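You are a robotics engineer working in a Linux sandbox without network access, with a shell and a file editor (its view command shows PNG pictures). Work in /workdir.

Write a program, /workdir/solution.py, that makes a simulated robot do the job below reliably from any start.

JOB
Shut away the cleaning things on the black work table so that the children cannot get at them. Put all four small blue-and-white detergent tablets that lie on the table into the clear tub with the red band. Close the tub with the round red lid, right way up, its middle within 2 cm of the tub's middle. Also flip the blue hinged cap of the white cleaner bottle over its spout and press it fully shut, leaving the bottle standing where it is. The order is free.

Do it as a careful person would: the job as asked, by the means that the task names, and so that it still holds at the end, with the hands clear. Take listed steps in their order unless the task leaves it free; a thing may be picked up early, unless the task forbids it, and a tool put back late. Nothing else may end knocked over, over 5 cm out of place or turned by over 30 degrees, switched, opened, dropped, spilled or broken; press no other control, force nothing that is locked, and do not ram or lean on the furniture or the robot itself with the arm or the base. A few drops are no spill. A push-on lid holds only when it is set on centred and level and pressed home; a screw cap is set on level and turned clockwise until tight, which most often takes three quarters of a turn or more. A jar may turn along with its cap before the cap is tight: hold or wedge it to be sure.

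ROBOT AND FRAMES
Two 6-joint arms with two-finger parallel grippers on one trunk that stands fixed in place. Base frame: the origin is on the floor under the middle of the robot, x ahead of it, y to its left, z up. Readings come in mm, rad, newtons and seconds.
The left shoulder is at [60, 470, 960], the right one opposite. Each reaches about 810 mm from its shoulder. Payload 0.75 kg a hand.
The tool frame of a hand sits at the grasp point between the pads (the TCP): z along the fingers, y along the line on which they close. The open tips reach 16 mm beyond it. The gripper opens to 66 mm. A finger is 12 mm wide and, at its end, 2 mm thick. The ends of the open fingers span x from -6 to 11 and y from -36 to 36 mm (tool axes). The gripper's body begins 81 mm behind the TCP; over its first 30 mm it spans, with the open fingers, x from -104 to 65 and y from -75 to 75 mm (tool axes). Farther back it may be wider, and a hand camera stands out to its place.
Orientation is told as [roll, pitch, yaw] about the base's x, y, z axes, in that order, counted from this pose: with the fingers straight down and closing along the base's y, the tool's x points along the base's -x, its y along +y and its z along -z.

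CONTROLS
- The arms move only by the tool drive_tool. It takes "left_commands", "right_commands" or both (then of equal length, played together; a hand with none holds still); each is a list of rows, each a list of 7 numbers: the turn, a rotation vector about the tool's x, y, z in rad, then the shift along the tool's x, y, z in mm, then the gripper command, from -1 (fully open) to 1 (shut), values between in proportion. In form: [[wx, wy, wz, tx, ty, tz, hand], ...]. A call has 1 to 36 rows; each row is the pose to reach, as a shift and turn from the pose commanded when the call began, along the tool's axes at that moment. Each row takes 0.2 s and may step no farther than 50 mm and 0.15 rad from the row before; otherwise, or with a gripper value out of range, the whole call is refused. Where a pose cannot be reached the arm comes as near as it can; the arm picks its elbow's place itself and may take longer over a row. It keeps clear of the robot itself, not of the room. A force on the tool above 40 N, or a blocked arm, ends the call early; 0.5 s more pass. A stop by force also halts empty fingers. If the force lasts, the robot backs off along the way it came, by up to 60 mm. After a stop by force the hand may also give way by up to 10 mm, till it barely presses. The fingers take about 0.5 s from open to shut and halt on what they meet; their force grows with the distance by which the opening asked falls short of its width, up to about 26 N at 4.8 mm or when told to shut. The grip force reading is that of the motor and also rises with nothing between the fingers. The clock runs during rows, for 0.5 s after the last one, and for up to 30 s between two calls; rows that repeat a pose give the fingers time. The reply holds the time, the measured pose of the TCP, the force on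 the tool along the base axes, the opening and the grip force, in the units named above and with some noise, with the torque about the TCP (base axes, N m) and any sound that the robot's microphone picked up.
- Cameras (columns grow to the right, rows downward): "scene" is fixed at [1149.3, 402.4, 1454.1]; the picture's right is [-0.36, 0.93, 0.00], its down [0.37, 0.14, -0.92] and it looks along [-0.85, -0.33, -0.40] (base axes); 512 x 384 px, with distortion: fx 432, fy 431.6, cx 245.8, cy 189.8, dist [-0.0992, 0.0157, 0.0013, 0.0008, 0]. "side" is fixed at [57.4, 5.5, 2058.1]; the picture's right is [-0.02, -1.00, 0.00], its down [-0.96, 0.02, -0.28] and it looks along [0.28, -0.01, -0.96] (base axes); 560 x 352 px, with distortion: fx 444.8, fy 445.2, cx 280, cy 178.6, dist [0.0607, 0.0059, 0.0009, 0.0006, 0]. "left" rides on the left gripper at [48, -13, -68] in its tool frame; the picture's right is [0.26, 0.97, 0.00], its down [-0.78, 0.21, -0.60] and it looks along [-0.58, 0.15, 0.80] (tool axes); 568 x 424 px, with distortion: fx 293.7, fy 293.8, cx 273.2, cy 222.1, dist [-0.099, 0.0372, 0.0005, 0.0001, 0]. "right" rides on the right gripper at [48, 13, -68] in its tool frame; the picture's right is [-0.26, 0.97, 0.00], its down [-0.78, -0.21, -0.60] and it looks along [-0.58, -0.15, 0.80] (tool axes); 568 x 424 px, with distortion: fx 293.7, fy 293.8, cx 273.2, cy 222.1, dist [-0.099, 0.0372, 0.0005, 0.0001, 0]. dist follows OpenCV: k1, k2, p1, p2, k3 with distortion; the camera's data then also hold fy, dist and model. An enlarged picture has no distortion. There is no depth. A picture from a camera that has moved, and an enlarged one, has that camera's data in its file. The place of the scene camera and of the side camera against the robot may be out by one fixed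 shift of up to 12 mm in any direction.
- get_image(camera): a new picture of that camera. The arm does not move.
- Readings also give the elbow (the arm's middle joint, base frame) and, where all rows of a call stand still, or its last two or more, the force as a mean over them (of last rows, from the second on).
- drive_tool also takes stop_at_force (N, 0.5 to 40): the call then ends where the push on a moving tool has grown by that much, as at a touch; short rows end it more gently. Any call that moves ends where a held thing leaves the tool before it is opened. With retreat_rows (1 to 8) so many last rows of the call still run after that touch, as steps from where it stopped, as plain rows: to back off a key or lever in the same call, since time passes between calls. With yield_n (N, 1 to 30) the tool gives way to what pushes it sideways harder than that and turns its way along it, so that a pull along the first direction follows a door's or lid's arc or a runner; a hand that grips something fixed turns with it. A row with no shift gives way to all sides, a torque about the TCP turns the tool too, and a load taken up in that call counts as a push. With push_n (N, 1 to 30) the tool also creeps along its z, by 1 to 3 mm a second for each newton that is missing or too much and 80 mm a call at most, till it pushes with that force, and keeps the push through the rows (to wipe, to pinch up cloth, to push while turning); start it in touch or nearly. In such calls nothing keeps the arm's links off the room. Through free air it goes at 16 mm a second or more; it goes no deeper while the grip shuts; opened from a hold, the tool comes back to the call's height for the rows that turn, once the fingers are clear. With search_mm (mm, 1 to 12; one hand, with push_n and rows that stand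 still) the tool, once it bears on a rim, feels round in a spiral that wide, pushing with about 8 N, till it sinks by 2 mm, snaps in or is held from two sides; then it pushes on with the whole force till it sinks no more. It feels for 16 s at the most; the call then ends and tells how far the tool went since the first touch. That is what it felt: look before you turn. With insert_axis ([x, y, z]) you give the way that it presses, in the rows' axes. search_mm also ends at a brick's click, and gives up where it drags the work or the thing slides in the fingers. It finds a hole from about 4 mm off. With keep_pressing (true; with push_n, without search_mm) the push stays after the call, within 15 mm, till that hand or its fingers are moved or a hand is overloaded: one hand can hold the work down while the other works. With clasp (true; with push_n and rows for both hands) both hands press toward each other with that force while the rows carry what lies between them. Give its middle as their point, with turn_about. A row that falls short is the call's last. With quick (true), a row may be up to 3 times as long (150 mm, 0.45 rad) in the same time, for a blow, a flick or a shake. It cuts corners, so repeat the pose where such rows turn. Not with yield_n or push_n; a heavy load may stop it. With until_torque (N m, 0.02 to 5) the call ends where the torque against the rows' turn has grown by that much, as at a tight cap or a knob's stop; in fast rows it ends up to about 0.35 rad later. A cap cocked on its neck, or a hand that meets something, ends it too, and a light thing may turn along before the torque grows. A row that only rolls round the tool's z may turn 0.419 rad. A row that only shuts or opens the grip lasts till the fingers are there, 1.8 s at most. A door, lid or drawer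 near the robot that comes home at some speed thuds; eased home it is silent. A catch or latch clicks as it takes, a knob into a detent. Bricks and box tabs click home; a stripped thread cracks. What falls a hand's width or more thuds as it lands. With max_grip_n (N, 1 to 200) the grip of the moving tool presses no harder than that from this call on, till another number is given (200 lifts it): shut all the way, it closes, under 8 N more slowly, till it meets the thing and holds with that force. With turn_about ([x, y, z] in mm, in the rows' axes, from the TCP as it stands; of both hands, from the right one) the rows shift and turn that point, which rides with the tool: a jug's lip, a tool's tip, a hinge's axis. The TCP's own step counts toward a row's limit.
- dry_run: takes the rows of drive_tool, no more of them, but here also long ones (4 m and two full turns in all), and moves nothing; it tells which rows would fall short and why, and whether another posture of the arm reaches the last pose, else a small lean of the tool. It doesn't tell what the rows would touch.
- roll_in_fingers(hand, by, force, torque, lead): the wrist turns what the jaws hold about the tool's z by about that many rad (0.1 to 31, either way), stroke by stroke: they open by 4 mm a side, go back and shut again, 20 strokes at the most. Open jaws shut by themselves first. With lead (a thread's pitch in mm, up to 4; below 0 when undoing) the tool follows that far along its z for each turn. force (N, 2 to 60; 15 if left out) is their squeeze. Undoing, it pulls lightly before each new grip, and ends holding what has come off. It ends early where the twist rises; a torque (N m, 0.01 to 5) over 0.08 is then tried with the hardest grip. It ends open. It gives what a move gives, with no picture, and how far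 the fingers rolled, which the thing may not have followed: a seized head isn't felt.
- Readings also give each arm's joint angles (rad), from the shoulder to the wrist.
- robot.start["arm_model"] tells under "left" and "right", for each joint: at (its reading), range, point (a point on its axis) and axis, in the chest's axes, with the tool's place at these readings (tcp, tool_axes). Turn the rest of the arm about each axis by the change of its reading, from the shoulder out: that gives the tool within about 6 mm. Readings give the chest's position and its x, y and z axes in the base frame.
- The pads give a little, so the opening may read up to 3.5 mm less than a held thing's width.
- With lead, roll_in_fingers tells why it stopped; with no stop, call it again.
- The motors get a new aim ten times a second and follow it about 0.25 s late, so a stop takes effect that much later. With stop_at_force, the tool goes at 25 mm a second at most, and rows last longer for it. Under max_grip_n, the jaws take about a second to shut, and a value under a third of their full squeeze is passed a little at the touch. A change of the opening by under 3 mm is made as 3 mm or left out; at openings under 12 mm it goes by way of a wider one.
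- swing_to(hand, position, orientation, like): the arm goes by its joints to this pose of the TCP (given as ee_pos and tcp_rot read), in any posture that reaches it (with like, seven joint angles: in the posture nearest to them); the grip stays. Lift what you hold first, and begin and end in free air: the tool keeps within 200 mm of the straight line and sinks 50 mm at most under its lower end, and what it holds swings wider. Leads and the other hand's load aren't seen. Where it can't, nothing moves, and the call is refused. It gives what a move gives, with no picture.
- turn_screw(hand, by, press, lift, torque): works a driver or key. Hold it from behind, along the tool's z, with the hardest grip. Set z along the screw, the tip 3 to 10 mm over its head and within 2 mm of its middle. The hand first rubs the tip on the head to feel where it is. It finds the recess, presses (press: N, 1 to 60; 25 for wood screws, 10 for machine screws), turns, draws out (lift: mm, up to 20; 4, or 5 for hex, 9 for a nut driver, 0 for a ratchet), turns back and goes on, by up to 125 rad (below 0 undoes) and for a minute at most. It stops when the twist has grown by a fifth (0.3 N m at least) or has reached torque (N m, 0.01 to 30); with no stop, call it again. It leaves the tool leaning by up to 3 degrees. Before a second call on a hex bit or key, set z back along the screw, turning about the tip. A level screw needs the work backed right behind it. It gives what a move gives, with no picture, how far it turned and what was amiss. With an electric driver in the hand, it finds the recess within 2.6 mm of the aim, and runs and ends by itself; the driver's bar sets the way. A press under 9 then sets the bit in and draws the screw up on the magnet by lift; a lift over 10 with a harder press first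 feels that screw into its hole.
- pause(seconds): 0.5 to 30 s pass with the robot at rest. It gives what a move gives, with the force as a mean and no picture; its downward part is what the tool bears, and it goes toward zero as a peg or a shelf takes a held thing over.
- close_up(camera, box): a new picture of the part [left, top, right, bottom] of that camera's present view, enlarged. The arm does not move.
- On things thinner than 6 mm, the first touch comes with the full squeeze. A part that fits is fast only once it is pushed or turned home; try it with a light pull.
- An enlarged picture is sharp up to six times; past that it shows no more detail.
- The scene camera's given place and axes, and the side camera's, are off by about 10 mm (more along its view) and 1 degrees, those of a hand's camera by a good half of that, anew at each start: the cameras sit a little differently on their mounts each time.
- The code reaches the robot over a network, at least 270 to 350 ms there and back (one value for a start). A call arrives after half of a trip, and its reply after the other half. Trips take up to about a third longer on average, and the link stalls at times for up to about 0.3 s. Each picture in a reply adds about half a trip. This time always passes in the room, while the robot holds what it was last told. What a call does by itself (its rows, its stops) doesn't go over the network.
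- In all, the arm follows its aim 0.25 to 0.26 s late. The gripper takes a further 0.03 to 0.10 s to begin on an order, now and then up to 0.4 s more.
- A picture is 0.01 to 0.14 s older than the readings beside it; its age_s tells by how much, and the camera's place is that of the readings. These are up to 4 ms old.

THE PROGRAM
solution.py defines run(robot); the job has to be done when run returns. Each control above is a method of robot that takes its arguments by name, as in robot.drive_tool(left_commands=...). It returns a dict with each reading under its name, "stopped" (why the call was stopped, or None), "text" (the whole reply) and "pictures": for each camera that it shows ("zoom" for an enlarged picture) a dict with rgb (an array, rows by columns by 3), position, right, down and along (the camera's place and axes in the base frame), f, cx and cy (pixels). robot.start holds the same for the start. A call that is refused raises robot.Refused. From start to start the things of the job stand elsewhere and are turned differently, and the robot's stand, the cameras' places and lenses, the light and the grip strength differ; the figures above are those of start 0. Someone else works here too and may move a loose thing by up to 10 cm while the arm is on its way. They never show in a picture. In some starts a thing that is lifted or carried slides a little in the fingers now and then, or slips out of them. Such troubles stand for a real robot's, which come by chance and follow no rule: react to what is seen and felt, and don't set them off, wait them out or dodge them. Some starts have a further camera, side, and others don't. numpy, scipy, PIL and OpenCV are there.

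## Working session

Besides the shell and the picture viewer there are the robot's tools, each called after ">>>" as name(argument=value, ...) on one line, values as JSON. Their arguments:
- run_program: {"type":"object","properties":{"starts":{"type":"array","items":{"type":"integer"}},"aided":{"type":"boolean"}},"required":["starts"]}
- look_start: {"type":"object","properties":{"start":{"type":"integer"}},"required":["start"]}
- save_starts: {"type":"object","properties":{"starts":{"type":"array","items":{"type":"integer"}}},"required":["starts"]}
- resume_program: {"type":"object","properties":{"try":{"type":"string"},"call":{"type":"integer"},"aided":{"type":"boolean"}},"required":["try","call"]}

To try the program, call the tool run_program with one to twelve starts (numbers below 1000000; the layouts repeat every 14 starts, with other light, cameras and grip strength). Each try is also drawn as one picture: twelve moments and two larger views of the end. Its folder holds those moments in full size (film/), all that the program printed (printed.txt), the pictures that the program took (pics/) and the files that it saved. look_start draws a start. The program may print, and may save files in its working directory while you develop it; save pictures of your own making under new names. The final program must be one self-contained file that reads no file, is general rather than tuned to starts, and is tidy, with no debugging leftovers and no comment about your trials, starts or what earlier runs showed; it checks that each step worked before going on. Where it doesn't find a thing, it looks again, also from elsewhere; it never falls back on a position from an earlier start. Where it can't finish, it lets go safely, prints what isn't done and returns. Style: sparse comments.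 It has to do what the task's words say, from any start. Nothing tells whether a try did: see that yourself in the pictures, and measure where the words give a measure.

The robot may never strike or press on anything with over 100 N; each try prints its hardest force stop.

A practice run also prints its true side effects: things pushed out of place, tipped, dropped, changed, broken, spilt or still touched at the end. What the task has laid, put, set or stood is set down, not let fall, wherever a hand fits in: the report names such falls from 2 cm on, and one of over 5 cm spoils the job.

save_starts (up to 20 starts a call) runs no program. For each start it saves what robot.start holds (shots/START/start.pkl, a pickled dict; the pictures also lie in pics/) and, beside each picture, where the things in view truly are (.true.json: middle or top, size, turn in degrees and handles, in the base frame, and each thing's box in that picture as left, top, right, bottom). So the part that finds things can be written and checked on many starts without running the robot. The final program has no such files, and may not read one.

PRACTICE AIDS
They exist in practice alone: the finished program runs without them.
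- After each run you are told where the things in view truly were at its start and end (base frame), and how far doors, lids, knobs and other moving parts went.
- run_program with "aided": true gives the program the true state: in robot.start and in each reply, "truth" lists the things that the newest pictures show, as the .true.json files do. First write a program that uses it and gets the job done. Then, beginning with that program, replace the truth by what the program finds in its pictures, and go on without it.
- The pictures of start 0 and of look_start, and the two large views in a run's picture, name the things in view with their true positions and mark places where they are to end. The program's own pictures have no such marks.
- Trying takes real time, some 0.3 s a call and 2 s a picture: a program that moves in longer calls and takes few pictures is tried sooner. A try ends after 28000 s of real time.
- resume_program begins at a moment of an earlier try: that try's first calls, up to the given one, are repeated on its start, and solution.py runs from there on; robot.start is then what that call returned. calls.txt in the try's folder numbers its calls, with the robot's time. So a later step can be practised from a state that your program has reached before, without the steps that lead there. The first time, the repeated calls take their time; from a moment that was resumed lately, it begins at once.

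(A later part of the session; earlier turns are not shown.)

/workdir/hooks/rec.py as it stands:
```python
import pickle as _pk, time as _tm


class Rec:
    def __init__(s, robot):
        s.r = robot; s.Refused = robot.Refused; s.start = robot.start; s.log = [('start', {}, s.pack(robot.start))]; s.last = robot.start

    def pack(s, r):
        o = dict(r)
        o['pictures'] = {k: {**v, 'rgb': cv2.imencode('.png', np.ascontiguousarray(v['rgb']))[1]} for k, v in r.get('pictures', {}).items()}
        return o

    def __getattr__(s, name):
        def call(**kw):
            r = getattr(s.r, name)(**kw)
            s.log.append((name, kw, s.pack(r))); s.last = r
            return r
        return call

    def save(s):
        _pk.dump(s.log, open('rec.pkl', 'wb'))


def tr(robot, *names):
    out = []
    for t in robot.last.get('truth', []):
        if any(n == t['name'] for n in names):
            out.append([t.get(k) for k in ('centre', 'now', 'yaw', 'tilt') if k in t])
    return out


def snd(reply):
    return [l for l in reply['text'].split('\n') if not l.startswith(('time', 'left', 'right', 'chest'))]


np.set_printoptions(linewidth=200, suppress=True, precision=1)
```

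```bash
cd /workdir && ls -la . src hooks && wc -l src/*.py && cat build.py && cat src/a_core.py
```

```text
.:
total 2160
drwxr-xr-x 10 agent agent    4096 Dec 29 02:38 .
drwxr-xr-x 22 root  root     4096 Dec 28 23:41 ..
-rw-r--r--  1 agent agent     870 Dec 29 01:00 an1.py
-rw-r--r--  1 agent agent    2873 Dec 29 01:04 an2.py
-rw-r--r--  1 agent agent     634 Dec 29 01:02 an3.py
-rw-r--r--  1 agent agent    1654 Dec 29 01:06 an4.py
-rw-r--r--  1 agent agent    2073 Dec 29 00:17 ba0.py
-rw-r--r--  1 agent agent    5075 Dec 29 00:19 ba1.py
-rw-r--r--  1 agent agent     438 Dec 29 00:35 build.py
-rw-r--r--  1 agent agent   49734 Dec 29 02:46 core.py
-rw-r--r--  1 agent agent    3111 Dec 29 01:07 design.py
-rw-r--r--  1 agent agent     721 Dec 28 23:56 err0.py
-rw-r--r--  1 agent agent    2599 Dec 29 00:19 fit0.py
-rw-r--r--  1 agent agent 1970455 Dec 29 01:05 free.pkl
drwxr-xr-x  2 agent agent    4096 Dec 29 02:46 hooks
-rw-r--r--  1 agent agent    2897 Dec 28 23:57 lib0.py
-rw-r--r--  1 agent agent    1480 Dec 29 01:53 mock.py
-rw-r--r--  1 agent agent     880 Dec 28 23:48 mont.py
-rw-r--r--  1 agent agent    2022 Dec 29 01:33 off.py
drwxr-xr-x  2 agent agent    4096 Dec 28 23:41 pics
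-rw-r--r--  1 agent agent     597 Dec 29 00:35 replay.py
-rw-r--r--  1 agent agent     829 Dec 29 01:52 rerun.py
drwxr-xr-x 40 agent agent    4096 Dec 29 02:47 runs
drwxr-xr-x 22 agent agent    4096 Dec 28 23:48 shots
-rw-r--r--  1 agent agent   54797 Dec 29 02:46 solution.py
drwxr-xr-x  2 agent agent    4096 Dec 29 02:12 src
drwxr-xr-x  3 agent agent    4096 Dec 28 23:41 start0
-rw-r--r--  1 agent agent     502 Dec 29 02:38 stops.py
-rw-r--r--  1 agent agent     774 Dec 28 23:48 summ.py
drwxr-xr-x  2 agent agent    4096 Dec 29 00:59 sv
-rw-r--r--  1 agent agent     167 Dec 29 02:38 t.py
-rw-r--r--  1 agent agent     298 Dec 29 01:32 t2.py
drwxr-xr-x  2 agent agent    4096 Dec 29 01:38 v

hooks:
total 40
drwxr-xr-x  2 agent agent 4096 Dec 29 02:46 .
drwxr-xr-x 10 agent agent 4096 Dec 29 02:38 ..
-rw-r--r--  1 agent agent 1342 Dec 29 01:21 exp1.py
-rw-r--r--  1 agent agent 1735 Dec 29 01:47 exp2.py
-rw-r--r--  1 agent agent 1459 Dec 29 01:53 exp3.py
-rw-r--r--  1 agent agent 2267 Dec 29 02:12 exp4.py
-rw-r--r--  1 agent agent 3433 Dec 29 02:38 exp5.py
-rw-r--r--  1 agent agent 3967 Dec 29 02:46 exp6.py
-rw-r--r--  1 agent agent 1092 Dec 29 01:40 rec.py
-rw-r--r--  1 agent agent  415 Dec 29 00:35 survey.py

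src:
total 68
drwxr-xr-x  2 agent agent  4096 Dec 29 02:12 .
drwxr-xr-x 10 agent agent  4096 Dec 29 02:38 ..
-rw-r--r--  1 agent agent 11535 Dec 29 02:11 a_core.py
-rw-r--r--  1 agent agent 10772 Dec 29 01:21 b_calib.py
-rw-r--r--  1 agent agent 12756 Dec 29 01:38 c_find.py
-rw-r--r--  1 agent agent 10053 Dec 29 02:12 d_plan.py
-rw-r--r--  1 agent agent  2950 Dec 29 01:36 e_cap.py
-rw-r--r--  1 agent agent  1660 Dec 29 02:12 g_lid.py
  278 src/a_core.py
  198 src/b_calib.py
  256 src/c_find.py
  204 src/d_plan.py
   57 src/e_cap.py
   36 src/g_lid.py
 1029 total
"""python3 build.py [hook]  -> solution.py"""
import sys,glob
parts=[open(f).read().rstrip('\n') for f in sorted(glob.glob('src/*.py'))]
txt='\n\n\n'.join(p.lstrip('\n') for p in parts)+'\n'
open('core.py','w').write(txt)
if len(sys.argv)>1:
    txt+='\n\n'+open('hooks/rec.py').read()+'\n\n'+open(f'hooks/{sys.argv[1]}.py').read()
open('solution.py','w').write(txt)
compile(txt,'solution.py','exec')
print(len(txt.splitlines()),'lines')
"""Put the detergent tablets into the tub, lid the tub and snap the cleaner's cap shut.

Lengths are in mm and angles in rad, in the base frame. The arms first calibrate
themselves from their hand cameras; all later steps are planned on what those see.
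"""
import itertools
from collections import namedtuple

import cv2
import numpy as np
from scipy import linalg, ndimage, optimize, sparse
from scipy.sparse import csgraph
from scipy.spatial import ConvexHull
from scipy.spatial.transform import Rotation

DEG = np.pi / 180
UP = np.array([0.0, 0.0, 1.0])

UPPER_ARM, FOREARM, HAND = np.array([59.55, 0.0, 300.0]), 300.0, 199.8
TIP = np.array([2.5, 0.0, 16.0])
FULL_OPEN = 66.0
# Corners of one finger in tool axes, with y counted from its pad.
FINGER = np.array([(x, y, z) for z, xs, ys in ((16, (-4, 9), (0, 2)), (-35, (-22, 25), (4, 23)),
                                                (-58, (-27, 30), (6, 27))) for x in xs for y in ys], float)
PARKED = np.array([0.0, -0.337, 1.583, 0.0, 1.901, 0.0])


class Failure(Exception):
    """A step could not be done."""


# ---------------------------------------------------------------- geometry

def rot_y(a):
    c, s = np.cos(a), np.sin(a)
    return np.array([[c, 0, s], [0, 1, 0], [-s, 0, c]])


def rot_z(a):
    c, s = np.cos(a), np.sin(a)
    return np.array([[c, -s, 0], [s, c, 0], [0, 0, 1]])


def rot_exp(w):
    return Rotation.from_rotvec(w).as_matrix()


def rot_log(rot):
    return Rotation.from_matrix(rot).as_rotvec()


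def heading(a):
    """Level unit vector(s) at the given azimuth."""
    return np.stack([np.cos(a), np.sin(a), np.zeros_like(a)], -1)


def azimuth(v):
    return np.arctan2(v[1], v[0])


def flat_dist(a, b):
    return np.hypot(a[..., 0] - b[..., 0], a[..., 1] - b[..., 1])


def hand_rot(az, tilt, roll):
    """Tool axes with the fingers raised by tilt from straight down toward az."""
    return rot_z(az) @ rot_y(np.pi - tilt) @ rot_z(roll)


def tool_axes(angles):
    return Rotation.from_euler("xyz", angles).as_matrix() * [-1, 1, -1]


def sum_by(index, values, count):
    total = np.zeros((count, *values.shape[1:]))
    np.add.at(total, index, values)
    return total


def camera_axes(picture):
    u, _, vt = np.linalg.svd(np.column_stack([picture[k] for k in ("right", "down", "along")]))
    return u @ vt


# ---------------------------------------------------------------- arms

class Arm:
    """One arm. Joint vectors are as the motors read them; poses are the true ones."""

    # joint offsets (6), base shift (3), base tilt (3), camera shift (3), camera turn (3)
    ERROR_SIZE = np.repeat([1.0 * DEG, 3 * DEG, 2.0, 0.4 * DEG, 6.0, 0.5 * DEG], 3)

    def __init__(self, robot, side):
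        self.robot, self.side = robot, side
        start = robot.start
        model = start["arm_model"][side]
        self.sign = np.sign(model["axis"][0][2])
        self.shoulder = np.add(start["chest position"], model["point"][1])
        self.limits = np.delete(model["range"], 2, axis=0).T
        self.set_errors(np.zeros(18))
        self.read(start)
        self.command, self.aim = self.q.copy(), self.q.copy()
        self.drift, self.lead = np.zeros(6), np.zeros(6)
        self.grip, self.load, self.other = FULL_OPEN, np.zeros((0, 3)), None
        tcp, axes = self.nominal(self.q)
        picture = start["pictures"][side]
        self.mount = axes.T @ (picture["position"] - tcp), axes.T @ camera_axes(picture)

    def set_errors(self, errors):
        self.errors = errors
        self.base_rot = rot_exp(errors[9:12])
        self.mount_rot = rot_exp(errors[15:18])

    def read(self, reply):
        self.q = np.delete(reply[self.side + "_joint angles"], 2)
        self.q = self.match(np.array(reply[self.side + "_ee_pos"]), tool_axes(reply[self.side + "_tcp_rot"]))
        self.opening = reply[self.side + "_opening"]
        self.force = np.array(reply[self.side + "_ft_force"])

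    def chain(self, q):
        """Elbow, wrist and TCP from the shoulder, and the tool axes."""
        upper = rot_z(self.sign * q[0]) @ rot_y(q[1])
        fore = upper @ rot_y(q[2])
        axes = fore @ rot_z(self.sign * q[3]) @ rot_y(q[4]) @ rot_z(self.sign * q[5])
        elbow = upper @ UPPER_ARM
        wrist = elbow + FOREARM * fore[:, 2]
        return np.array([elbow, wrist, wrist + HAND * axes[:, 2]]), axes

    def nominal(self, q):
        points, axes = self.chain(q)
        return points[2] + self.shoulder, axes

    def match(self, tcp, axes):
        """The joints close to the last reading that give this nominal pose."""
        def gap(q):
            at, frame = self.nominal(q)
            return np.r_[at - tcp, 300 * rot_log(frame @ axes.T)]

        q = self.q.copy()
        slope = np.array([gap(q + 1e-4 * unit) - gap(q) for unit in np.eye(6)]).T * 1e4
        for _ in range(3):
            q -= np.linalg.solve(slope.T @ slope + 100 * np.eye(6), slope.T @ gap(q))
        return q

    def skeleton(self, q):
        points, axes = self.chain(q + self.errors[:6])
        return points @ self.base_rot.T + self.shoulder + self.errors[6:9], self.base_rot @ axes

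    def pose(self, q=None):
        points, axes = self.skeleton(self.q if q is None else q)
        return points[2], axes

    def tip(self, q=None):
        tcp, axes = self.pose(q)
        return tcp + axes @ TIP

    def camera(self, q):
        tcp, axes = self.pose(q)
        return tcp + axes @ (self.mount[0] + self.errors[12:15]), axes @ self.mount_rot @ self.mount[1]

    def invert(self, tcp, axes, bend, slack=0.0):
        """Joints for a pose given from the shoulder; bend is the sign of the wrist's pitch."""
        wrist = tcp - HAND * axes[:, 2]
        upper, reach = np.linalg.norm(UPPER_ARM), np.linalg.norm(wrist)
        if not 100 < reach < upper + FOREARM - slack:
            return None
        waist = azimuth(wrist)
        lean = np.arccos(wrist[2] / reach) - np.arccos(
            (upper ** 2 + reach ** 2 - FOREARM ** 2) / (2 * upper * reach))
        fold = np.arccos((reach ** 2 - upper ** 2 - FOREARM ** 2) / (2 * upper * FOREARM))
        crook = np.arctan2(UPPER_ARM[0], UPPER_ARM[2])
        m = (rot_z(waist) @ rot_y(lean + fold)).T @ axes
        return np.array([self.sign * waist, lean - crook, fold + crook,
                         self.sign * np.arctan2(bend * m[1, 2], bend * m[0, 2]),
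                         bend * np.arccos(np.clip(m[2, 2], -1, 1)),
                         self.sign * np.arctan2(bend * m[2, 1], -bend * m[2, 0])])

    def solve(self, tip, axes, bend=1, slack=1.0):
        """Joints that bring the point between the fingertips to tip, or None."""
        tcp = tip - axes @ TIP - self.shoulder - self.errors[6:9]
        q = self.invert(self.base_rot.T @ tcp, self.base_rot.T @ axes, bend, 8 * slack)
        if q is None:
            return None
        q -= self.errors[:6]
        margin = 0.08 * slack
        return q if np.all((q > self.limits[0] + margin) & (q < self.limits[1] - margin)) else None

    def trace(self, start, poses, step=8.0, slack=0.6):
        """Joint targets from the joints start on straight lines through the poses, or None."""
        if start is None:
            return None
        path = [start]
        for tip, axes in poses:
            origin, frame = self.tip(path[-1]), self.pose(path[-1])[1]
            turn = rot_log(axes @ frame.T)
            count = int(max(np.linalg.norm(tip - origin), 120 * np.linalg.norm(turn)) / step) + 1
            for share in np.arange(1, count + 1) / count:
                q = self.solve(origin + share * (tip - origin), rot_exp(share * turn) @ frame, np.sign(start[4]), slack)
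                if q is None or np.abs(q - path[-1]).max() > 0.05 + step / 40:
                    return None
                path.append(q)
        return path

    def between(self, a, b, step):
        """Joint vectors from a (left out) to b, close enough together to be rows."""
        poses = [self.nominal(a + (b - a) * t) for t in np.linspace(0, 1, 9)]
        pace = max(max(np.linalg.norm(v[0] - u[0]) / step, np.linalg.norm(rot_log(u[1].T @ v[1])) / 0.13)
                   for u, v in zip(poses, poses[1:]))
        count = max(1, int(np.ceil(8 * pace)))
        return [a + (b - a) * k / count for k in range(1, count + 1)]

    def send(self, commands, rest=0, **options):
        """Play joint commands as rows of drive_tool; returns whether all were run."""
        stops = [self.command, *np.clip(commands, self.limits[0] + 0.01, self.limits[1] - 0.01)]
        commands = [q for a, b in zip(stops, stops[1:]) for q in self.between(a, b, 45)] + stops[-1:] * rest
        for first in range(0, len(commands), 36):
            origin, frame = self.nominal(self.command)
            rows = []
            for q in commands[first:first + 36]:
                tcp, axes = self.nominal(q)
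                row = [*rot_log(frame.T @ axes), *frame.T @ (tcp - origin), 1 - 2 * self.grip / FULL_OPEN]
                rows.append([float(v) for v in row])
            self.reply = self.robot.drive_tool(**{self.side + "_commands": rows}, **options)
            self.read(self.reply)
            self.other.read(self.reply)
            if self.reply["stopped"] or "out of reach" in self.reply["text"]:
                self.command, self.aim = self.q.copy(), self.q.copy()
                self.drift, self.lead = np.zeros(6), np.zeros(6)
                return False
            self.command = q
        return True

    def softness(self, q):
        """How far friction lets each joint trail its motor, and how far it sags."""
        lever = np.linalg.norm([0, 0.6, 0.4] @ self.chain(q)[0][:, :2]) / 460
        return (np.array([0.1, max(lever, 0.5), 0.42, 0.14, 0.18, 0.15]) * DEG,
                np.array([0.15, lever, -0.1, -0.4, 0.2, 0.15]) * DEG + self.drift)

    def follow(self, path, free=True, **options):
        """Run through joint targets, leading each motor by its play.

        A free move, which touches nothing, also corrects the estimate of the sag.
        """
        commands = []
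        for before, q in zip([self.q if free else self.aim, *path], path):
            play, sag = self.softness(q)
            self.lead = np.clip(self.lead + 4 * (q - before), -play, play)
            commands.append(q - sag + self.lead)
        if not self.send(commands, **options):
            return False
        self.aim = path[-1]
        if free:
            error = self.q - self.aim
            self.lead = np.where(np.abs(self.lead) < play, np.clip(self.lead - error, -play, play), self.lead)
            self.drift = np.clip(self.drift + 0.5 * (self.q - self.command + self.lead - sag), -2 * DEG, 2 * DEG)
        return True

    def miss(self):
        return self.tip() - self.tip(self.aim)

    def settle(self, tolerance=2.0):
        for _ in range(5):
            if np.linalg.norm(self.miss()) < tolerance or not self.follow([self.aim]):
                break

    def glide(self, tip, axes=None, step=8.0, **options):
        """Move the fingertips along a straight line."""
        path = self.trace(self.aim, [(tip, self.pose(self.aim)[1] if axes is None else axes)], step, 0.2)
        if path is None:
            raise Failure("the %s arm cannot reach that far" % self.side)
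        return self.follow(path[1:], **options)

    def set_grip(self, width, **options):
        self.grip = width
        self.send([self.command], rest=2, **options)

    def look(self):
        return View(self, self.robot.get_image(camera=self.side)["pictures"][self.side])
```

```bash
cd /workdir && cat src/b_calib.py
```

```text
# ---------------------------------------------------------------- pictures

class View:
    """A picture of a hand camera, placed through the calibration of its arm."""

    def __init__(self, arm, picture):
        self.arm, self.rgb, self.opening, self.maps = arm, picture["rgb"], arm.opening, None
        self.focal = np.array([picture["f"], picture.get("fy", picture["f"])])
        self.middle = np.array([picture["cx"], picture["cy"]])
        self.dist = np.array(picture.get("dist", np.zeros(5)), float)
        self.q = arm.q.copy()
        self.place()

    def place(self):
        self.eye, self.axes = self.arm.camera(self.q)

    def normalise(self, pixels):
        matrix = np.array([[self.focal[0], 0, self.middle[0]], [0, self.focal[1], self.middle[1]], [0, 0, 1]])
        return cv2.undistortPoints(np.float64(pixels).reshape(-1, 1, 2), matrix, self.dist).reshape(-1, 2)

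    def project(self, points):
        """Pixels of the points; far outside the picture for those behind the camera."""
        local = (points - self.eye) @ self.axes
        depth = np.maximum(local[..., 2], 1e-3)
        x, y = np.clip(local[..., 0] / depth, -3, 3), np.clip(local[..., 1] / depth, -3, 3)
        k1, k2, p1, p2 = self.dist[:4]
        r2 = np.minimum(x * x + y * y, 2.5)
        gain = 1 + r2 * (k1 + k2 * r2)
        u = x * gain + 2 * p1 * x * y + p2 * (r2 + 2 * x * x)
        v = y * gain + 2 * p2 * x * y + p1 * (r2 + 2 * y * y)
        return np.stack([u, v], -1) * self.focal + self.middle

    def prepare(self):
        """Colour maps of the picture, blanked where the hand's own fingers show."""
        height, width = self.rgb.shape[:2]
        grid = np.stack(np.meshgrid(np.arange(1.5, width, 4), np.arange(1.5, height, 4)), -1)
        tcp, axes = self.arm.pose(self.q)
        eye = (self.eye - tcp) @ axes
        rays = np.c_[self.normalise(grid), np.ones(grid.size // 2)] @ self.axes.T @ axes
        hidden = np.zeros(len(rays), bool)
        for flip in (-1, 1):
            faces = ConvexHull((FINGER + [0, self.opening / 2, 0]) * [1, flip, 1]).equations
            rate = rays @ faces[:, :3].T
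            reach = (2 - faces[:, 3] - faces[:, :3] @ eye) / rate
            hidden |= np.where(rate < 0, reach, 0).max(1) < np.where(rate > 0, reach, np.inf).min(1)
        hidden = cv2.resize(np.uint8(hidden).reshape(grid.shape[:2]), (width, height)) > 0
        rgb = cv2.GaussianBlur(np.float32(self.rgb) / 255, (0, 0), 0.7)
        plain = (np.ptp(rgb, axis=2) < 0.25 * rgb.max(2)) & (rgb.max(2) < 0.9) & (rgb.min(2) > 0.1)
        cast = np.median(rgb[plain] / rgb[plain].mean(1, keepdims=True), axis=0) if plain.any() else 1
        red, green, blue = np.moveaxis(rgb / cast, 2, 0)
        self.maps = {"white": blue, "red": (red - np.maximum(green, blue)) / (red + 0.15),
                     "blue": (blue - np.maximum(red, green)) / (blue + 0.15)}
        for image in self.maps.values():
            image[hidden] = np.nan

    def at(self, colour, pixels):
        """The colour map at the pixels; NaN where it shows nothing."""
        if self.maps is None:
            self.prepare()
        return ndimage.map_coordinates(self.maps[colour], [pixels[..., 1], pixels[..., 0]], order=1, cval=np.nan)


# ---------------------------------------------------------------- calibration

SURVEY = np.array([
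    (-0.24, -0.10, 1.19, 1.04, 1.93, 1.04), (0.19, 0.21, 0.66, 0.71, 1.90, 2.34),
    (-0.06, 0.04, 0.87, 0.38, 1.67, 2.87), (0.47, 0.38, 0.65, 0.88, 1.59, 2.36),
    (1.00, 0.14, 0.75, 0.12, 1.75, 2.42), (0.74, -0.19, 1.24, 0.17, 1.18, 2.00),
    (1.33, -0.40, 1.57, -1.20, 1.58, -1.53), (1.33, 0.10, 1.10, -1.19, 1.84, -2.51),
    (1.19, 0.37, 0.66, -0.85, 1.94, -2.33), (0.20, -0.26, 1.03, -0.14, 1.96, -1.67)])


def find_tracks(views):
    """Features seen in three or more views: (track, view, normalised place) of each sighting."""
    sift = cv2.SIFT_create(1500, contrastThreshold=0.015)
    places, marks = [], []
    for view in views:
        gray = np.uint8(255 * (cv2.cvtColor(view.rgb, cv2.COLOR_RGB2GRAY) / 255) ** 0.6)
        keys, mark = sift.detectAndCompute(gray, None)
        places.append(view.normalise([key.pt for key in keys]))
        marks.append(np.sqrt(mark / mark.sum(1, keepdims=True)))
    first = np.cumsum([0] + [len(p) for p in places])
    links = []
    for i, j in itertools.combinations(range(len(views)), 2):
        gap = 2 - 2 * marks[i] @ marks[j].T
        best, second = np.partition(gap, 1, axis=1)[:, :2].T
        a = np.flatnonzero(best < 0.56 * second)
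        b = gap[a].argmin(1)
        moved = np.linalg.norm(places[i][a] - places[j][b], axis=1) > 0.01
        a, b = a[moved], b[moved]
        if len(a) < 25:
            continue
        _, fits = cv2.findEssentialMat(places[i][a], places[j][b], np.eye(3), cv2.USAC_MAGSAC, 0.999, 0.0035)
        if fits is not None and np.count_nonzero(fits) >= 20:
            links.append(np.c_[first[i] + a, first[j] + b][fits.ravel() > 0])
    if not links:
        raise Failure("the hand cameras show too little to calibrate on")
    seen = np.c_[np.repeat(np.arange(len(views)), np.diff(first)), np.vstack(places)]
    seen, same = np.unique(seen, axis=0, return_inverse=True)
    links = same.ravel()[np.vstack(links)]
    graph = sparse.coo_matrix((np.ones(len(links)), links.T), (len(seen), len(seen)))
    track = csgraph.connected_components(graph, directed=False)[1]
    length = np.bincount(track)
    distinct = np.bincount(np.unique(np.c_[track, seen[:, 0]], axis=0)[:, 0].astype(int))
    keep = ((length >= 3) & (length == distinct))[track]
    return np.unique(track[keep], return_inverse=True)[1], seen[keep, 0].astype(int), seen[keep, 1:]


def camera_slopes(arm, views):
    """How the turn and place of each view's camera change with the errors of its arm."""
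    errors, slopes = arm.errors, []
    for change in np.diag(0.01 * arm.ERROR_SIZE):
        arm.set_errors(errors + change)
        moved = [arm.camera(view.q) for view in views]
        slopes.append([np.r_[rot_log(axes @ view.axes.T), eye - view.eye] * (view.arm is arm) * 100
                       for view, (eye, axes) in zip(views, moved)])
    arm.set_errors(errors)
    return np.reshape(slopes, (18, -1)).T


def calibrate(arms, views):
    """Bundle adjustment of the arms' errors. Returns the well-fixed feature points."""
    track, seen_by, place = find_tracks(views)
    count, size = track.max() + 1, 6 * len(views)
    anchor = np.unique(track, return_index=True)[1]
    anchor_eye = np.array([view.eye for view in views])[seen_by[anchor]]
    anchor_axes = np.array([view.axes for view in views])[seen_by[anchor]]
    # A point is a direction from its first view and a nearness, 1 at 400 mm.
    points = np.c_[place[anchor], np.ones(count)]
    play = np.tile(np.repeat([0.05 * DEG, 0.3], 3), len(views))
    state = np.zeros(36 + size)
    rows, columns = np.broadcast_arrays(6 * seen_by[:, None, None] + np.arange(6)[:, None],
                                        3 * track[:, None, None] + np.arange(3))
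    for step in range(36):
        if step % 6 == 0:
            slopes = np.hstack([camera_slopes(arm, views) for arm in arms] + [np.diag(play)])
        slack = (state[36:] * play).reshape(-1, 6)
        axes = (rot_exp(slack[:, :3]) @ [view.axes for view in views])[seen_by]
        eyes = (slack[:, 3:] + [view.eye for view in views])[seen_by]
        rays = np.einsum("nij,nj->ni", anchor_axes, np.c_[points[:, :2], np.ones(count)])
        base = (anchor_eye[track] - eyes) / 400
        ray = rays[track] + points[track, 2:] * base
        local = np.einsum("nji,nj->ni", axes, ray)
        depth = np.maximum(local[:, 2:], 0.05)
        miss = local[:, :2] / depth - place
        by_ray = (axes[:, :, :2] - axes[:, :, 2:] * (local[:, :2] / depth)[:, None]).transpose(0, 2, 1)
        by_ray /= depth[:, None]
        by_view = np.dstack([np.cross(by_ray, ray[:, None]), -by_ray * points[track, 2, None, None] / 400])
        by_point = by_ray @ np.dstack([anchor_axes[track, :, :2], base])
        weight = 1 / (max(0.0017, 0.1 * 0.75 ** step) ** 2 + (miss ** 2).sum(1))[:, None, None]
        view_t, point_t = weight * by_view.transpose(0, 2, 1), weight * by_point.transpose(0, 2, 1)
        spread = np.linalg.inv(sum_by(track, point_t @ by_point, count) + 3 * np.eye(3))
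        point_pull = sum_by(track, point_t @ miss[..., None], count)
        cross = view_t @ by_point
        coupled, reduced = (sparse.csr_matrix((m.ravel(), (rows.ravel(), columns.ravel())), (size, 3 * count))
                            for m in (cross, cross @ spread[track]))
        stiffness = linalg.block_diag(*sum_by(seen_by, view_t @ by_view, len(views))) - reduced @ coupled.T
        pull = sum_by(seen_by, view_t @ miss[..., None], len(views)).ravel() - reduced @ point_pull.ravel()
        change = -np.linalg.solve(slopes.T @ np.asarray(stiffness) @ slopes + np.eye(len(state)),
                                  slopes.T @ pull + state)
        state += change
        points -= (spread @ (point_pull + (coupled.T @ (slopes @ change)).reshape(-1, 3, 1)))[..., 0]
        for arm, errors in zip(arms, state[:36].reshape(2, 18)):
            arm.set_errors(errors * arm.ERROR_SIZE)
        for view in views:
            view.place()
    miss = np.linalg.norm(miss, axis=1)
    if np.median(miss) > 0.003:
        raise Failure("the pictures of the hand cameras do not agree")
    nearness = np.maximum(points[:, 2], 1e-3)
    sure = (sum_by(track, miss > 0.004, count) == 0) & (400 * np.sqrt(spread[:, 2, 2]) < 3 * nearness ** 2)
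    return (anchor_eye + 400 * rays / nearness[:, None])[sure]


def level_table(arms, views, points):
    """Turn the arms' frames so that the table top is level; returns its height and the points."""
    eye = min(view.eye[2] for view in views)
    points = points[(points[:, 0] > 200) & (points[:, 0] < 750) & (points[:, 2] < eye - 100)]
    heights = np.arange(500.0, eye, 2)
    height = heights[(np.abs(points[:, 2] - heights[:, None]) < 4).sum(1).argmax()]
    middle = np.r_[np.median(points[:, :2], axis=0), 0]
    terms, plane = points - middle, np.array([0, 0, height])
    terms[:, 2] = 1
    for band in (6, 4, 3, 2, 1.5, 1.2, 1, 1):
        near = np.abs(terms @ plane - points[:, 2]) < band
        plane = np.linalg.lstsq(terms[near], points[near, 2], rcond=None)[0]
    middle[2] = plane[2]
    turn = rot_exp([-plane[1], plane[0], 0])
    for arm in arms:
        errors = arm.errors.copy()
        errors[6:9] = turn @ (arm.shoulder + errors[6:9] - middle) + middle - arm.shoulder
        errors[9:12] = rot_log(turn @ arm.base_rot)
        arm.set_errors(errors)
    for view in views:
        view.place()
    return plane[2], (points - middle) @ turn.T + middle
```

```bash
cd /workdir && cat src/c_find.py
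```

```text
# ---------------------------------------------------------------- finding things

TABLET = np.array([34.0, 23.0, 16.0])
TUB_RIM, TUB_FOOT, TUB_HEIGHT, TUB_BAND = 68.0, 59.5, 75.0, 56.0
LID_RADIUS, LID_FLANGE = 83.0, (5.0, 16.0)
CAP_RADIUS, CAP_HEIGHT, CAP_SKIRT, FLAP_DEPTH = 20.0, 205.0, 14.0, 9.0
MAP_STEP = 2.0

Tablet = namedtuple("Tablet", "foot yaw size quality")
Cap = namedtuple("Cap", "top yaw swing")


def ring(middle, radius, rise=0.0, count=48):
    return middle + radius * heading(np.arange(count) * 2 * np.pi / count) + rise * UP


def tablet_solid(foot, yaw, size):
    """The well-lit part of a tablet: all but its lowest 4 mm."""
    corners = np.array(list(itertools.product((-0.5, 0.5), repeat=3))) * (size - [0.5, 0.5, 4])
    return corners @ rot_z(yaw).T + foot + (size[2] / 2 + 2) * UP


def tub_solid(foot):
    return np.vstack([ring(foot, TUB_FOOT, 1), ring(foot, TUB_RIM, TUB_HEIGHT)])


def lid_solid(foot):
    return np.vstack([ring(foot, LID_RADIUS, rise) for rise in LID_FLANGE])


def hinge(cap):
    return cap.top + CAP_RADIUS * heading(cap.yaw) + 2 * UP


def flap_frame(cap, swing):
    """The middle of the flap's outer face and the flap's axes."""
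    axes = rot_z(cap.yaw) @ rot_y(swing)
    return hinge(cap) + axes @ [-CAP_RADIUS, 0, FLAP_DEPTH], axes


def cap_solid(cap):
    face, axes = flap_frame(cap, cap.swing)
    return (np.vstack([ring(cap.top, CAP_RADIUS, rise) for rise in (0, -CAP_SKIRT)]),
            face + np.vstack([ring(0, CAP_RADIUS, rise) for rise in (0, -FLAP_DEPTH)]) @ axes.T)


def outline_edges(view, solids, colour, span):
    """Distances in mm from the outline of solids[0] to the picture's edges, and their slopes."""
    depth = (solids[0].mean(0) - view.eye) @ view.axes[:, 2]
    scale = view.focal[0] / max(depth, 30)
    pixels = view.project(solids)
    hull = cv2.convexHull(np.float32(pixels[0]), returnPoints=False)[:, 0]
    corners = pixels[:, hull]
    sides = np.roll(corners, -1, axis=1) - corners
    length = np.linalg.norm(sides[0], axis=1) + 1e-9
    along = np.interp(np.arange(0.5, 60) / 60 * length.sum(), np.r_[0, np.cumsum(length)], np.arange(len(hull) + 1))
    side = along.astype(int)
    spots = corners[:, side] + (along - side)[:, None] * sides[:, side]
    outward = (sides[0] / length[:, None])[side, ::-1] * [1, -1]
    reach = max(2.0, span * scale)
    steps = np.arange(-reach - 1, reach + 1.01, 0.5)
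    profile = view.at(colour, spots[0][:, None] + steps[:, None] * outward[:, None])
    drop = profile[:, :-4] - profile[:, 4:]
    shown = np.isfinite(drop).all(1) & (depth > 30)
    drop, steps = drop[shown], steps[2:-2]
    peak = drop.max(1, keepdims=True, initial=0)
    nearby = np.abs(steps - steps[(drop * (1 - 0.4 * np.abs(steps) / reach)).argmax(1), None]) <= 1
    weight = np.maximum(drop - 0.5 * peak, 1e-6) * nearby
    offset = np.where(peak[:, 0] > 0.08, (weight * steps).sum(1) / weight.sum(1), np.nan)
    slope = ((spots[1:] - spots[0]) * outward).sum(2).T[shown]
    return offset / scale, slope / scale, np.full(len(offset), max(0.5, 0.7 / scale))


def fit_outline(views, solid, guess, colour, spans=(6, 4, 3, 2, 2), freedom=20.0):
    """Fit the convex part(s) solid(*state) to the pictures.

    Returns the state, the share of the visible outline that lies on an edge, and
    how many whole outlines were visible.
    """
    state = np.array(guess, float)
    for span in spans:
        shapes = [solid(*trial) for trial in state + np.vstack([np.zeros(len(state)), 0.01 * np.eye(len(state))])]
        parts = zip(*shapes) if isinstance(shapes[0], tuple) else [shapes]
        found = [outline_edges(view, np.array(part), colour, span) for part in parts for view in views]
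        offset, slope, noise = (np.concatenate(column) for column in zip(*found))
        edge = np.isfinite(offset)
        if edge.sum() < 12:
            return state, 0.0, len(offset) / 60
        miss, slope, change = offset[edge], 100 * slope[edge], np.zeros(len(state))
        for tolerance in np.geomspace(span, 0.5, 5):
            weight = 1 / (tolerance ** 2 + noise[edge] ** 2 + (miss - slope @ change) ** 2)
            hold = np.broadcast_to(10 / np.square(freedom), state.shape)
            change = np.linalg.solve(slope.T * weight @ slope + np.diag(hold),
                                     slope.T * weight @ miss + hold * (guess - state))
        state += change
    return state, np.sum(np.abs(miss - slope @ change) < 2 * noise[edge]) / len(offset), len(offset) / 60


def quantile(layers, share):
    """A quantile across the layers, leaving out what they don't show."""
    stack = np.sort(layers, axis=0)
    rank = (share * (np.isfinite(stack).sum(0) - 1)).astype(int)
    return np.take_along_axis(stack, rank[None], 0)[0]


def colour_at(views, colour, points, share=0.5):
    return quantile([view.at(colour, view.project(points)) for view in views], share)


def level_grid(area, height, step=MAP_STEP):
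    xs, ys = (np.arange(low, high, step) for low, high in zip(*area))
    return np.stack(np.meshgrid(xs, ys, height, indexing="ij"), -1)[:, :, 0]


def area_round(spot, radius):
    return spot[:2] - radius, spot[:2] + radius


def ring_mean(image, inner, outer):
    """Mean of a map between two radii round each cell; NaN where too little is seen."""
    half = np.arange(-int(outer / MAP_STEP), int(outer / MAP_STEP) + 1) * MAP_STEP
    radius = np.hypot(*np.meshgrid(half, half))
    kernel = np.float32((radius >= inner) & (radius <= outer))
    total, seen = (cv2.filter2D(np.float32(layer), -1, kernel / kernel.sum(), borderType=cv2.BORDER_CONSTANT)
                   for layer in (np.nan_to_num(image), np.isfinite(image)))
    return np.where(seen > 0.35, total / np.maximum(seen, 0.01), np.nan)


def peaks(grid, score, least, apart, count):
    score = np.nan_to_num(score)
    top = (score == ndimage.maximum_filter(score, 2 * int(apart / MAP_STEP) + 1)) & (score > least)
    return grid[top][np.argsort(-score[top])[:count]]


def find_tablets(views, area, level):
    """The tablets that lie at this level, the surest first."""
    grid = level_grid(area, level + 12)
    white = colour_at(views, "white", grid, 0.3)
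    rim = np.array([(12, 7, 0), (12, -7, 0), (-12, 7, 0), (-12, -7, 0), (14, 0, 0), (-14, 0, 0)])
    yaws = np.arange(0, np.pi, 10 * DEG)
    turned = np.array([np.vstack([rim, rim[:4] * [0.4, 2.1, 1]]) @ rot_z(yaw).T for yaw in yaws])
    tablets = []
    for spot in peaks(grid, ring_mean(white, 0, 10) - ring_mean(white, 22, 28), 0.15, 16, 16):
        probe = np.nan_to_num(colour_at(views, "white", spot + turned, 0.3))
        yaw = yaws[(probe[:, :6].mean(1) - probe[:, 6:].mean(1)).argmax()]
        fits = [(*fit_outline(views, lambda x, y, arc: tablet_solid(np.array([x, y, level]), arc / 20, size),
                              (*spot[:2], 20 * yaw), "white", (5, 3, 2)), size)
                for size in (TABLET, TABLET[[0, 2, 1]])]
        (x, y, arc), support, seen, size = max(fits, key=lambda fit: fit[1])
        foot = np.array([x, y, level])
        border = np.clip(ring(0, 30), -size / 2, size / 2)
        top, around = (foot + size[2] * UP + offsets @ rot_z(arc / 20).T
                       for offsets in (0.6 * border, border + ring(0, 9, -size[2] / 2)))
        bright = np.nan_to_num(colour_at(views, "white", top)).mean()
        tint = np.nan_to_num(colour_at(views, "red", top)).mean()
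        bare = (colour_at(views, "white", around, 0.3) < 0.75 * bright) & (colour_at(views, "red", around) < 0.15)
        DEBUG.append((foot, support, seen, tint, bare.mean(), size))
        quality = support + bare.mean()
        if quality > 1.45 and seen > 0.6 and tint < 0.03 and all(flat_dist(foot, t.foot) > 14 for t in tablets):
            tablets.append(Tablet(foot, arc / 20, size, quality))
    return sorted(tablets, key=lambda tablet: -tablet.quality)


def find_tub(views, area, level):
    """The middle of the tub's foot, or None."""
    grid = level_grid(area, level, 2 * MAP_STEP)
    bands = []
    for view in views:
        facing = np.arctan2(*(view.eye - grid)[..., 1::-1].transpose(2, 0, 1))
        wall = grid + (TUB_RIM - 3) * heading(facing + np.linspace(-1, 1, 5)[:, None, None])
        band, below, within = (view.at("red", view.project(points)) for points in (
            wall + TUB_BAND * UP, 0.9 * wall + 0.1 * grid, 0.2 * wall + 0.8 * grid + TUB_HEIGHT * UP))
        bright = view.at("white", view.project(grid + 40 * UP))
        bands.append(np.minimum((band - np.abs(below) - np.abs(within)).mean(0), bright))
    best, foot = 0.5, None
    for spot in peaks(grid, quantile(bands, 0.7), 0.05, 8, 4):
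        place, support, seen = fit_outline(views, lambda x, y: tub_solid(np.array([x, y, level])), spot[:2],
                                           "white", (14, 8, 4, 2))
        DEBUG.append((place, support, seen))
        if support > best and seen > 0.5:
            best, foot = support, np.r_[place, level]
    return foot


def find_lid(views, area, level):
    """The middle of the underside of the lid if it lies at this level, or None."""
    grid = level_grid(area, level + 14)
    red = colour_at(views, "red", grid)
    best, foot = 0.6, None
    for spot in peaks(grid, ring_mean(red, 55, 80) - ring_mean(red, 87, 100), 0.15, 40, 4):
        place, support, seen = fit_outline(views, lambda x, y: lid_solid(np.array([x, y, level])), spot[:2],
                                           "red", (10, 5, 3, 2))
        DEBUG.append((place, support, seen))
        if support > best and seen > 0.45:
            best, foot = support, np.r_[place, level]
    return foot


def find_bottle(views, area, level):
    """A first estimate of the cleaner's cap, taken to be open; or None."""
    grid = level_grid(area, level + CAP_HEIGHT - 10)
    blue = np.maximum(colour_at(views, "blue", grid, 0.4), 0)
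    yaws = np.arange(0, 2 * np.pi, 5 * DEG)
    best, cap = 0.2, None
    for spot in peaks(grid, ring_mean(blue, 0, 18) - ring_mean(blue, 24, 34), 0.12, 16, 5):
        foot = np.r_[spot[:2], level]
        body = np.nan_to_num(colour_at(views, "white", ring(foot, 14, 8), 0.3)).mean()
        flaps = np.array([ring(spot + 38 * heading(yaw), 12, 20, 12) for yaw in yaws])
        flap = np.nan_to_num(colour_at(views, "blue", flaps, 0.4)).mean(1)
        DEBUG.append((spot, body, flap.max()))
        if body + flap.max() > best:
            best = body + flap.max()
            cap = Cap(foot + CAP_HEIGHT * UP, azimuth(np.maximum(flap - 0.6 * flap.max(), 0) @ heading(yaws)), 150 * DEG)
    return cap


def fit_cap(views, guess):
    """The cap and its flap close to the guess, or None."""
    def solid(x, y, z, yaw, swing):
        return cap_solid(Cap(np.array([x, y, z]), yaw / 40, swing / 40))

    start = (*guess.top, 40 * guess.yaw, 40 * guess.swing)
    state, support, seen = fit_outline(views, solid, start, "blue", (9, 6, 4, 3, 2, 2), np.array([20, 20, 3, 10, 40]))
    DEBUG.append((state, support, seen))
    return Cap(state[:3], state[3] / 40, state[4] / 40) if support > 0.55 and seen > 1.2 else None


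def find_clutter(views, area, level):
    """What else stands on the table: the top and the map of each layer of its visual hull."""
    layers, solid = [], True
    for height, top in ((8, 32), (60, 90)):
        grid = level_grid(area, level + height, 2 * MAP_STEP)
        seen = [view.project(grid) for view in views]
        showy = [np.maximum(view.at("white", at) - 0.55, -0.2 - view.at("blue", at)) for view, at in zip(views, seen)]
        solid = solid & ndimage.binary_opening((quantile(showy, 0.15) > 0) & (np.isfinite(showy).sum(0) > 2))
        layers.append((level + top, grid, solid))
    return layers


def find_edge(views, points, level):
    """The table's near edge: a point on it and its level normal, pointing onto the table."""
    on_top = points[np.abs(points[:, 2] - level) < 1.5]
    nearest = np.percentile(on_top[:, 0], 2)
    grid = level_grid(((nearest - 120, -250), (nearest + 25, 450)), level, 1.0)[:, ::5]
    shades = np.array([view.at("white", view.project(grid)) for view in views])
    step = np.abs(np.log((shades[:, 4:] + 0.1) / (shades[:, :-4] + 0.1)))
    step, grid = np.minimum(np.nan_to_num(quantile(step, 0.5)), 0.3), grid[2:-2]
    rows, columns = np.indices(step.shape)
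    slants = np.tan(np.arange(-6, 6.01, 0.1) * DEG)
    middle = grid[0, :, 1].mean()
    score = np.array([ndimage.map_coordinates(step, [rows + slant * (grid[..., 1] - middle), columns], order=1).mean(1)
                      for slant in slants])
    best, row = np.unravel_index(score.argmax(), score.shape)
    DEBUG.append((nearest, score[best]))
    return np.array([grid[row, 0, 0], middle, level]), heading(-np.arctan(slants[best]))
DEBUG = []
```

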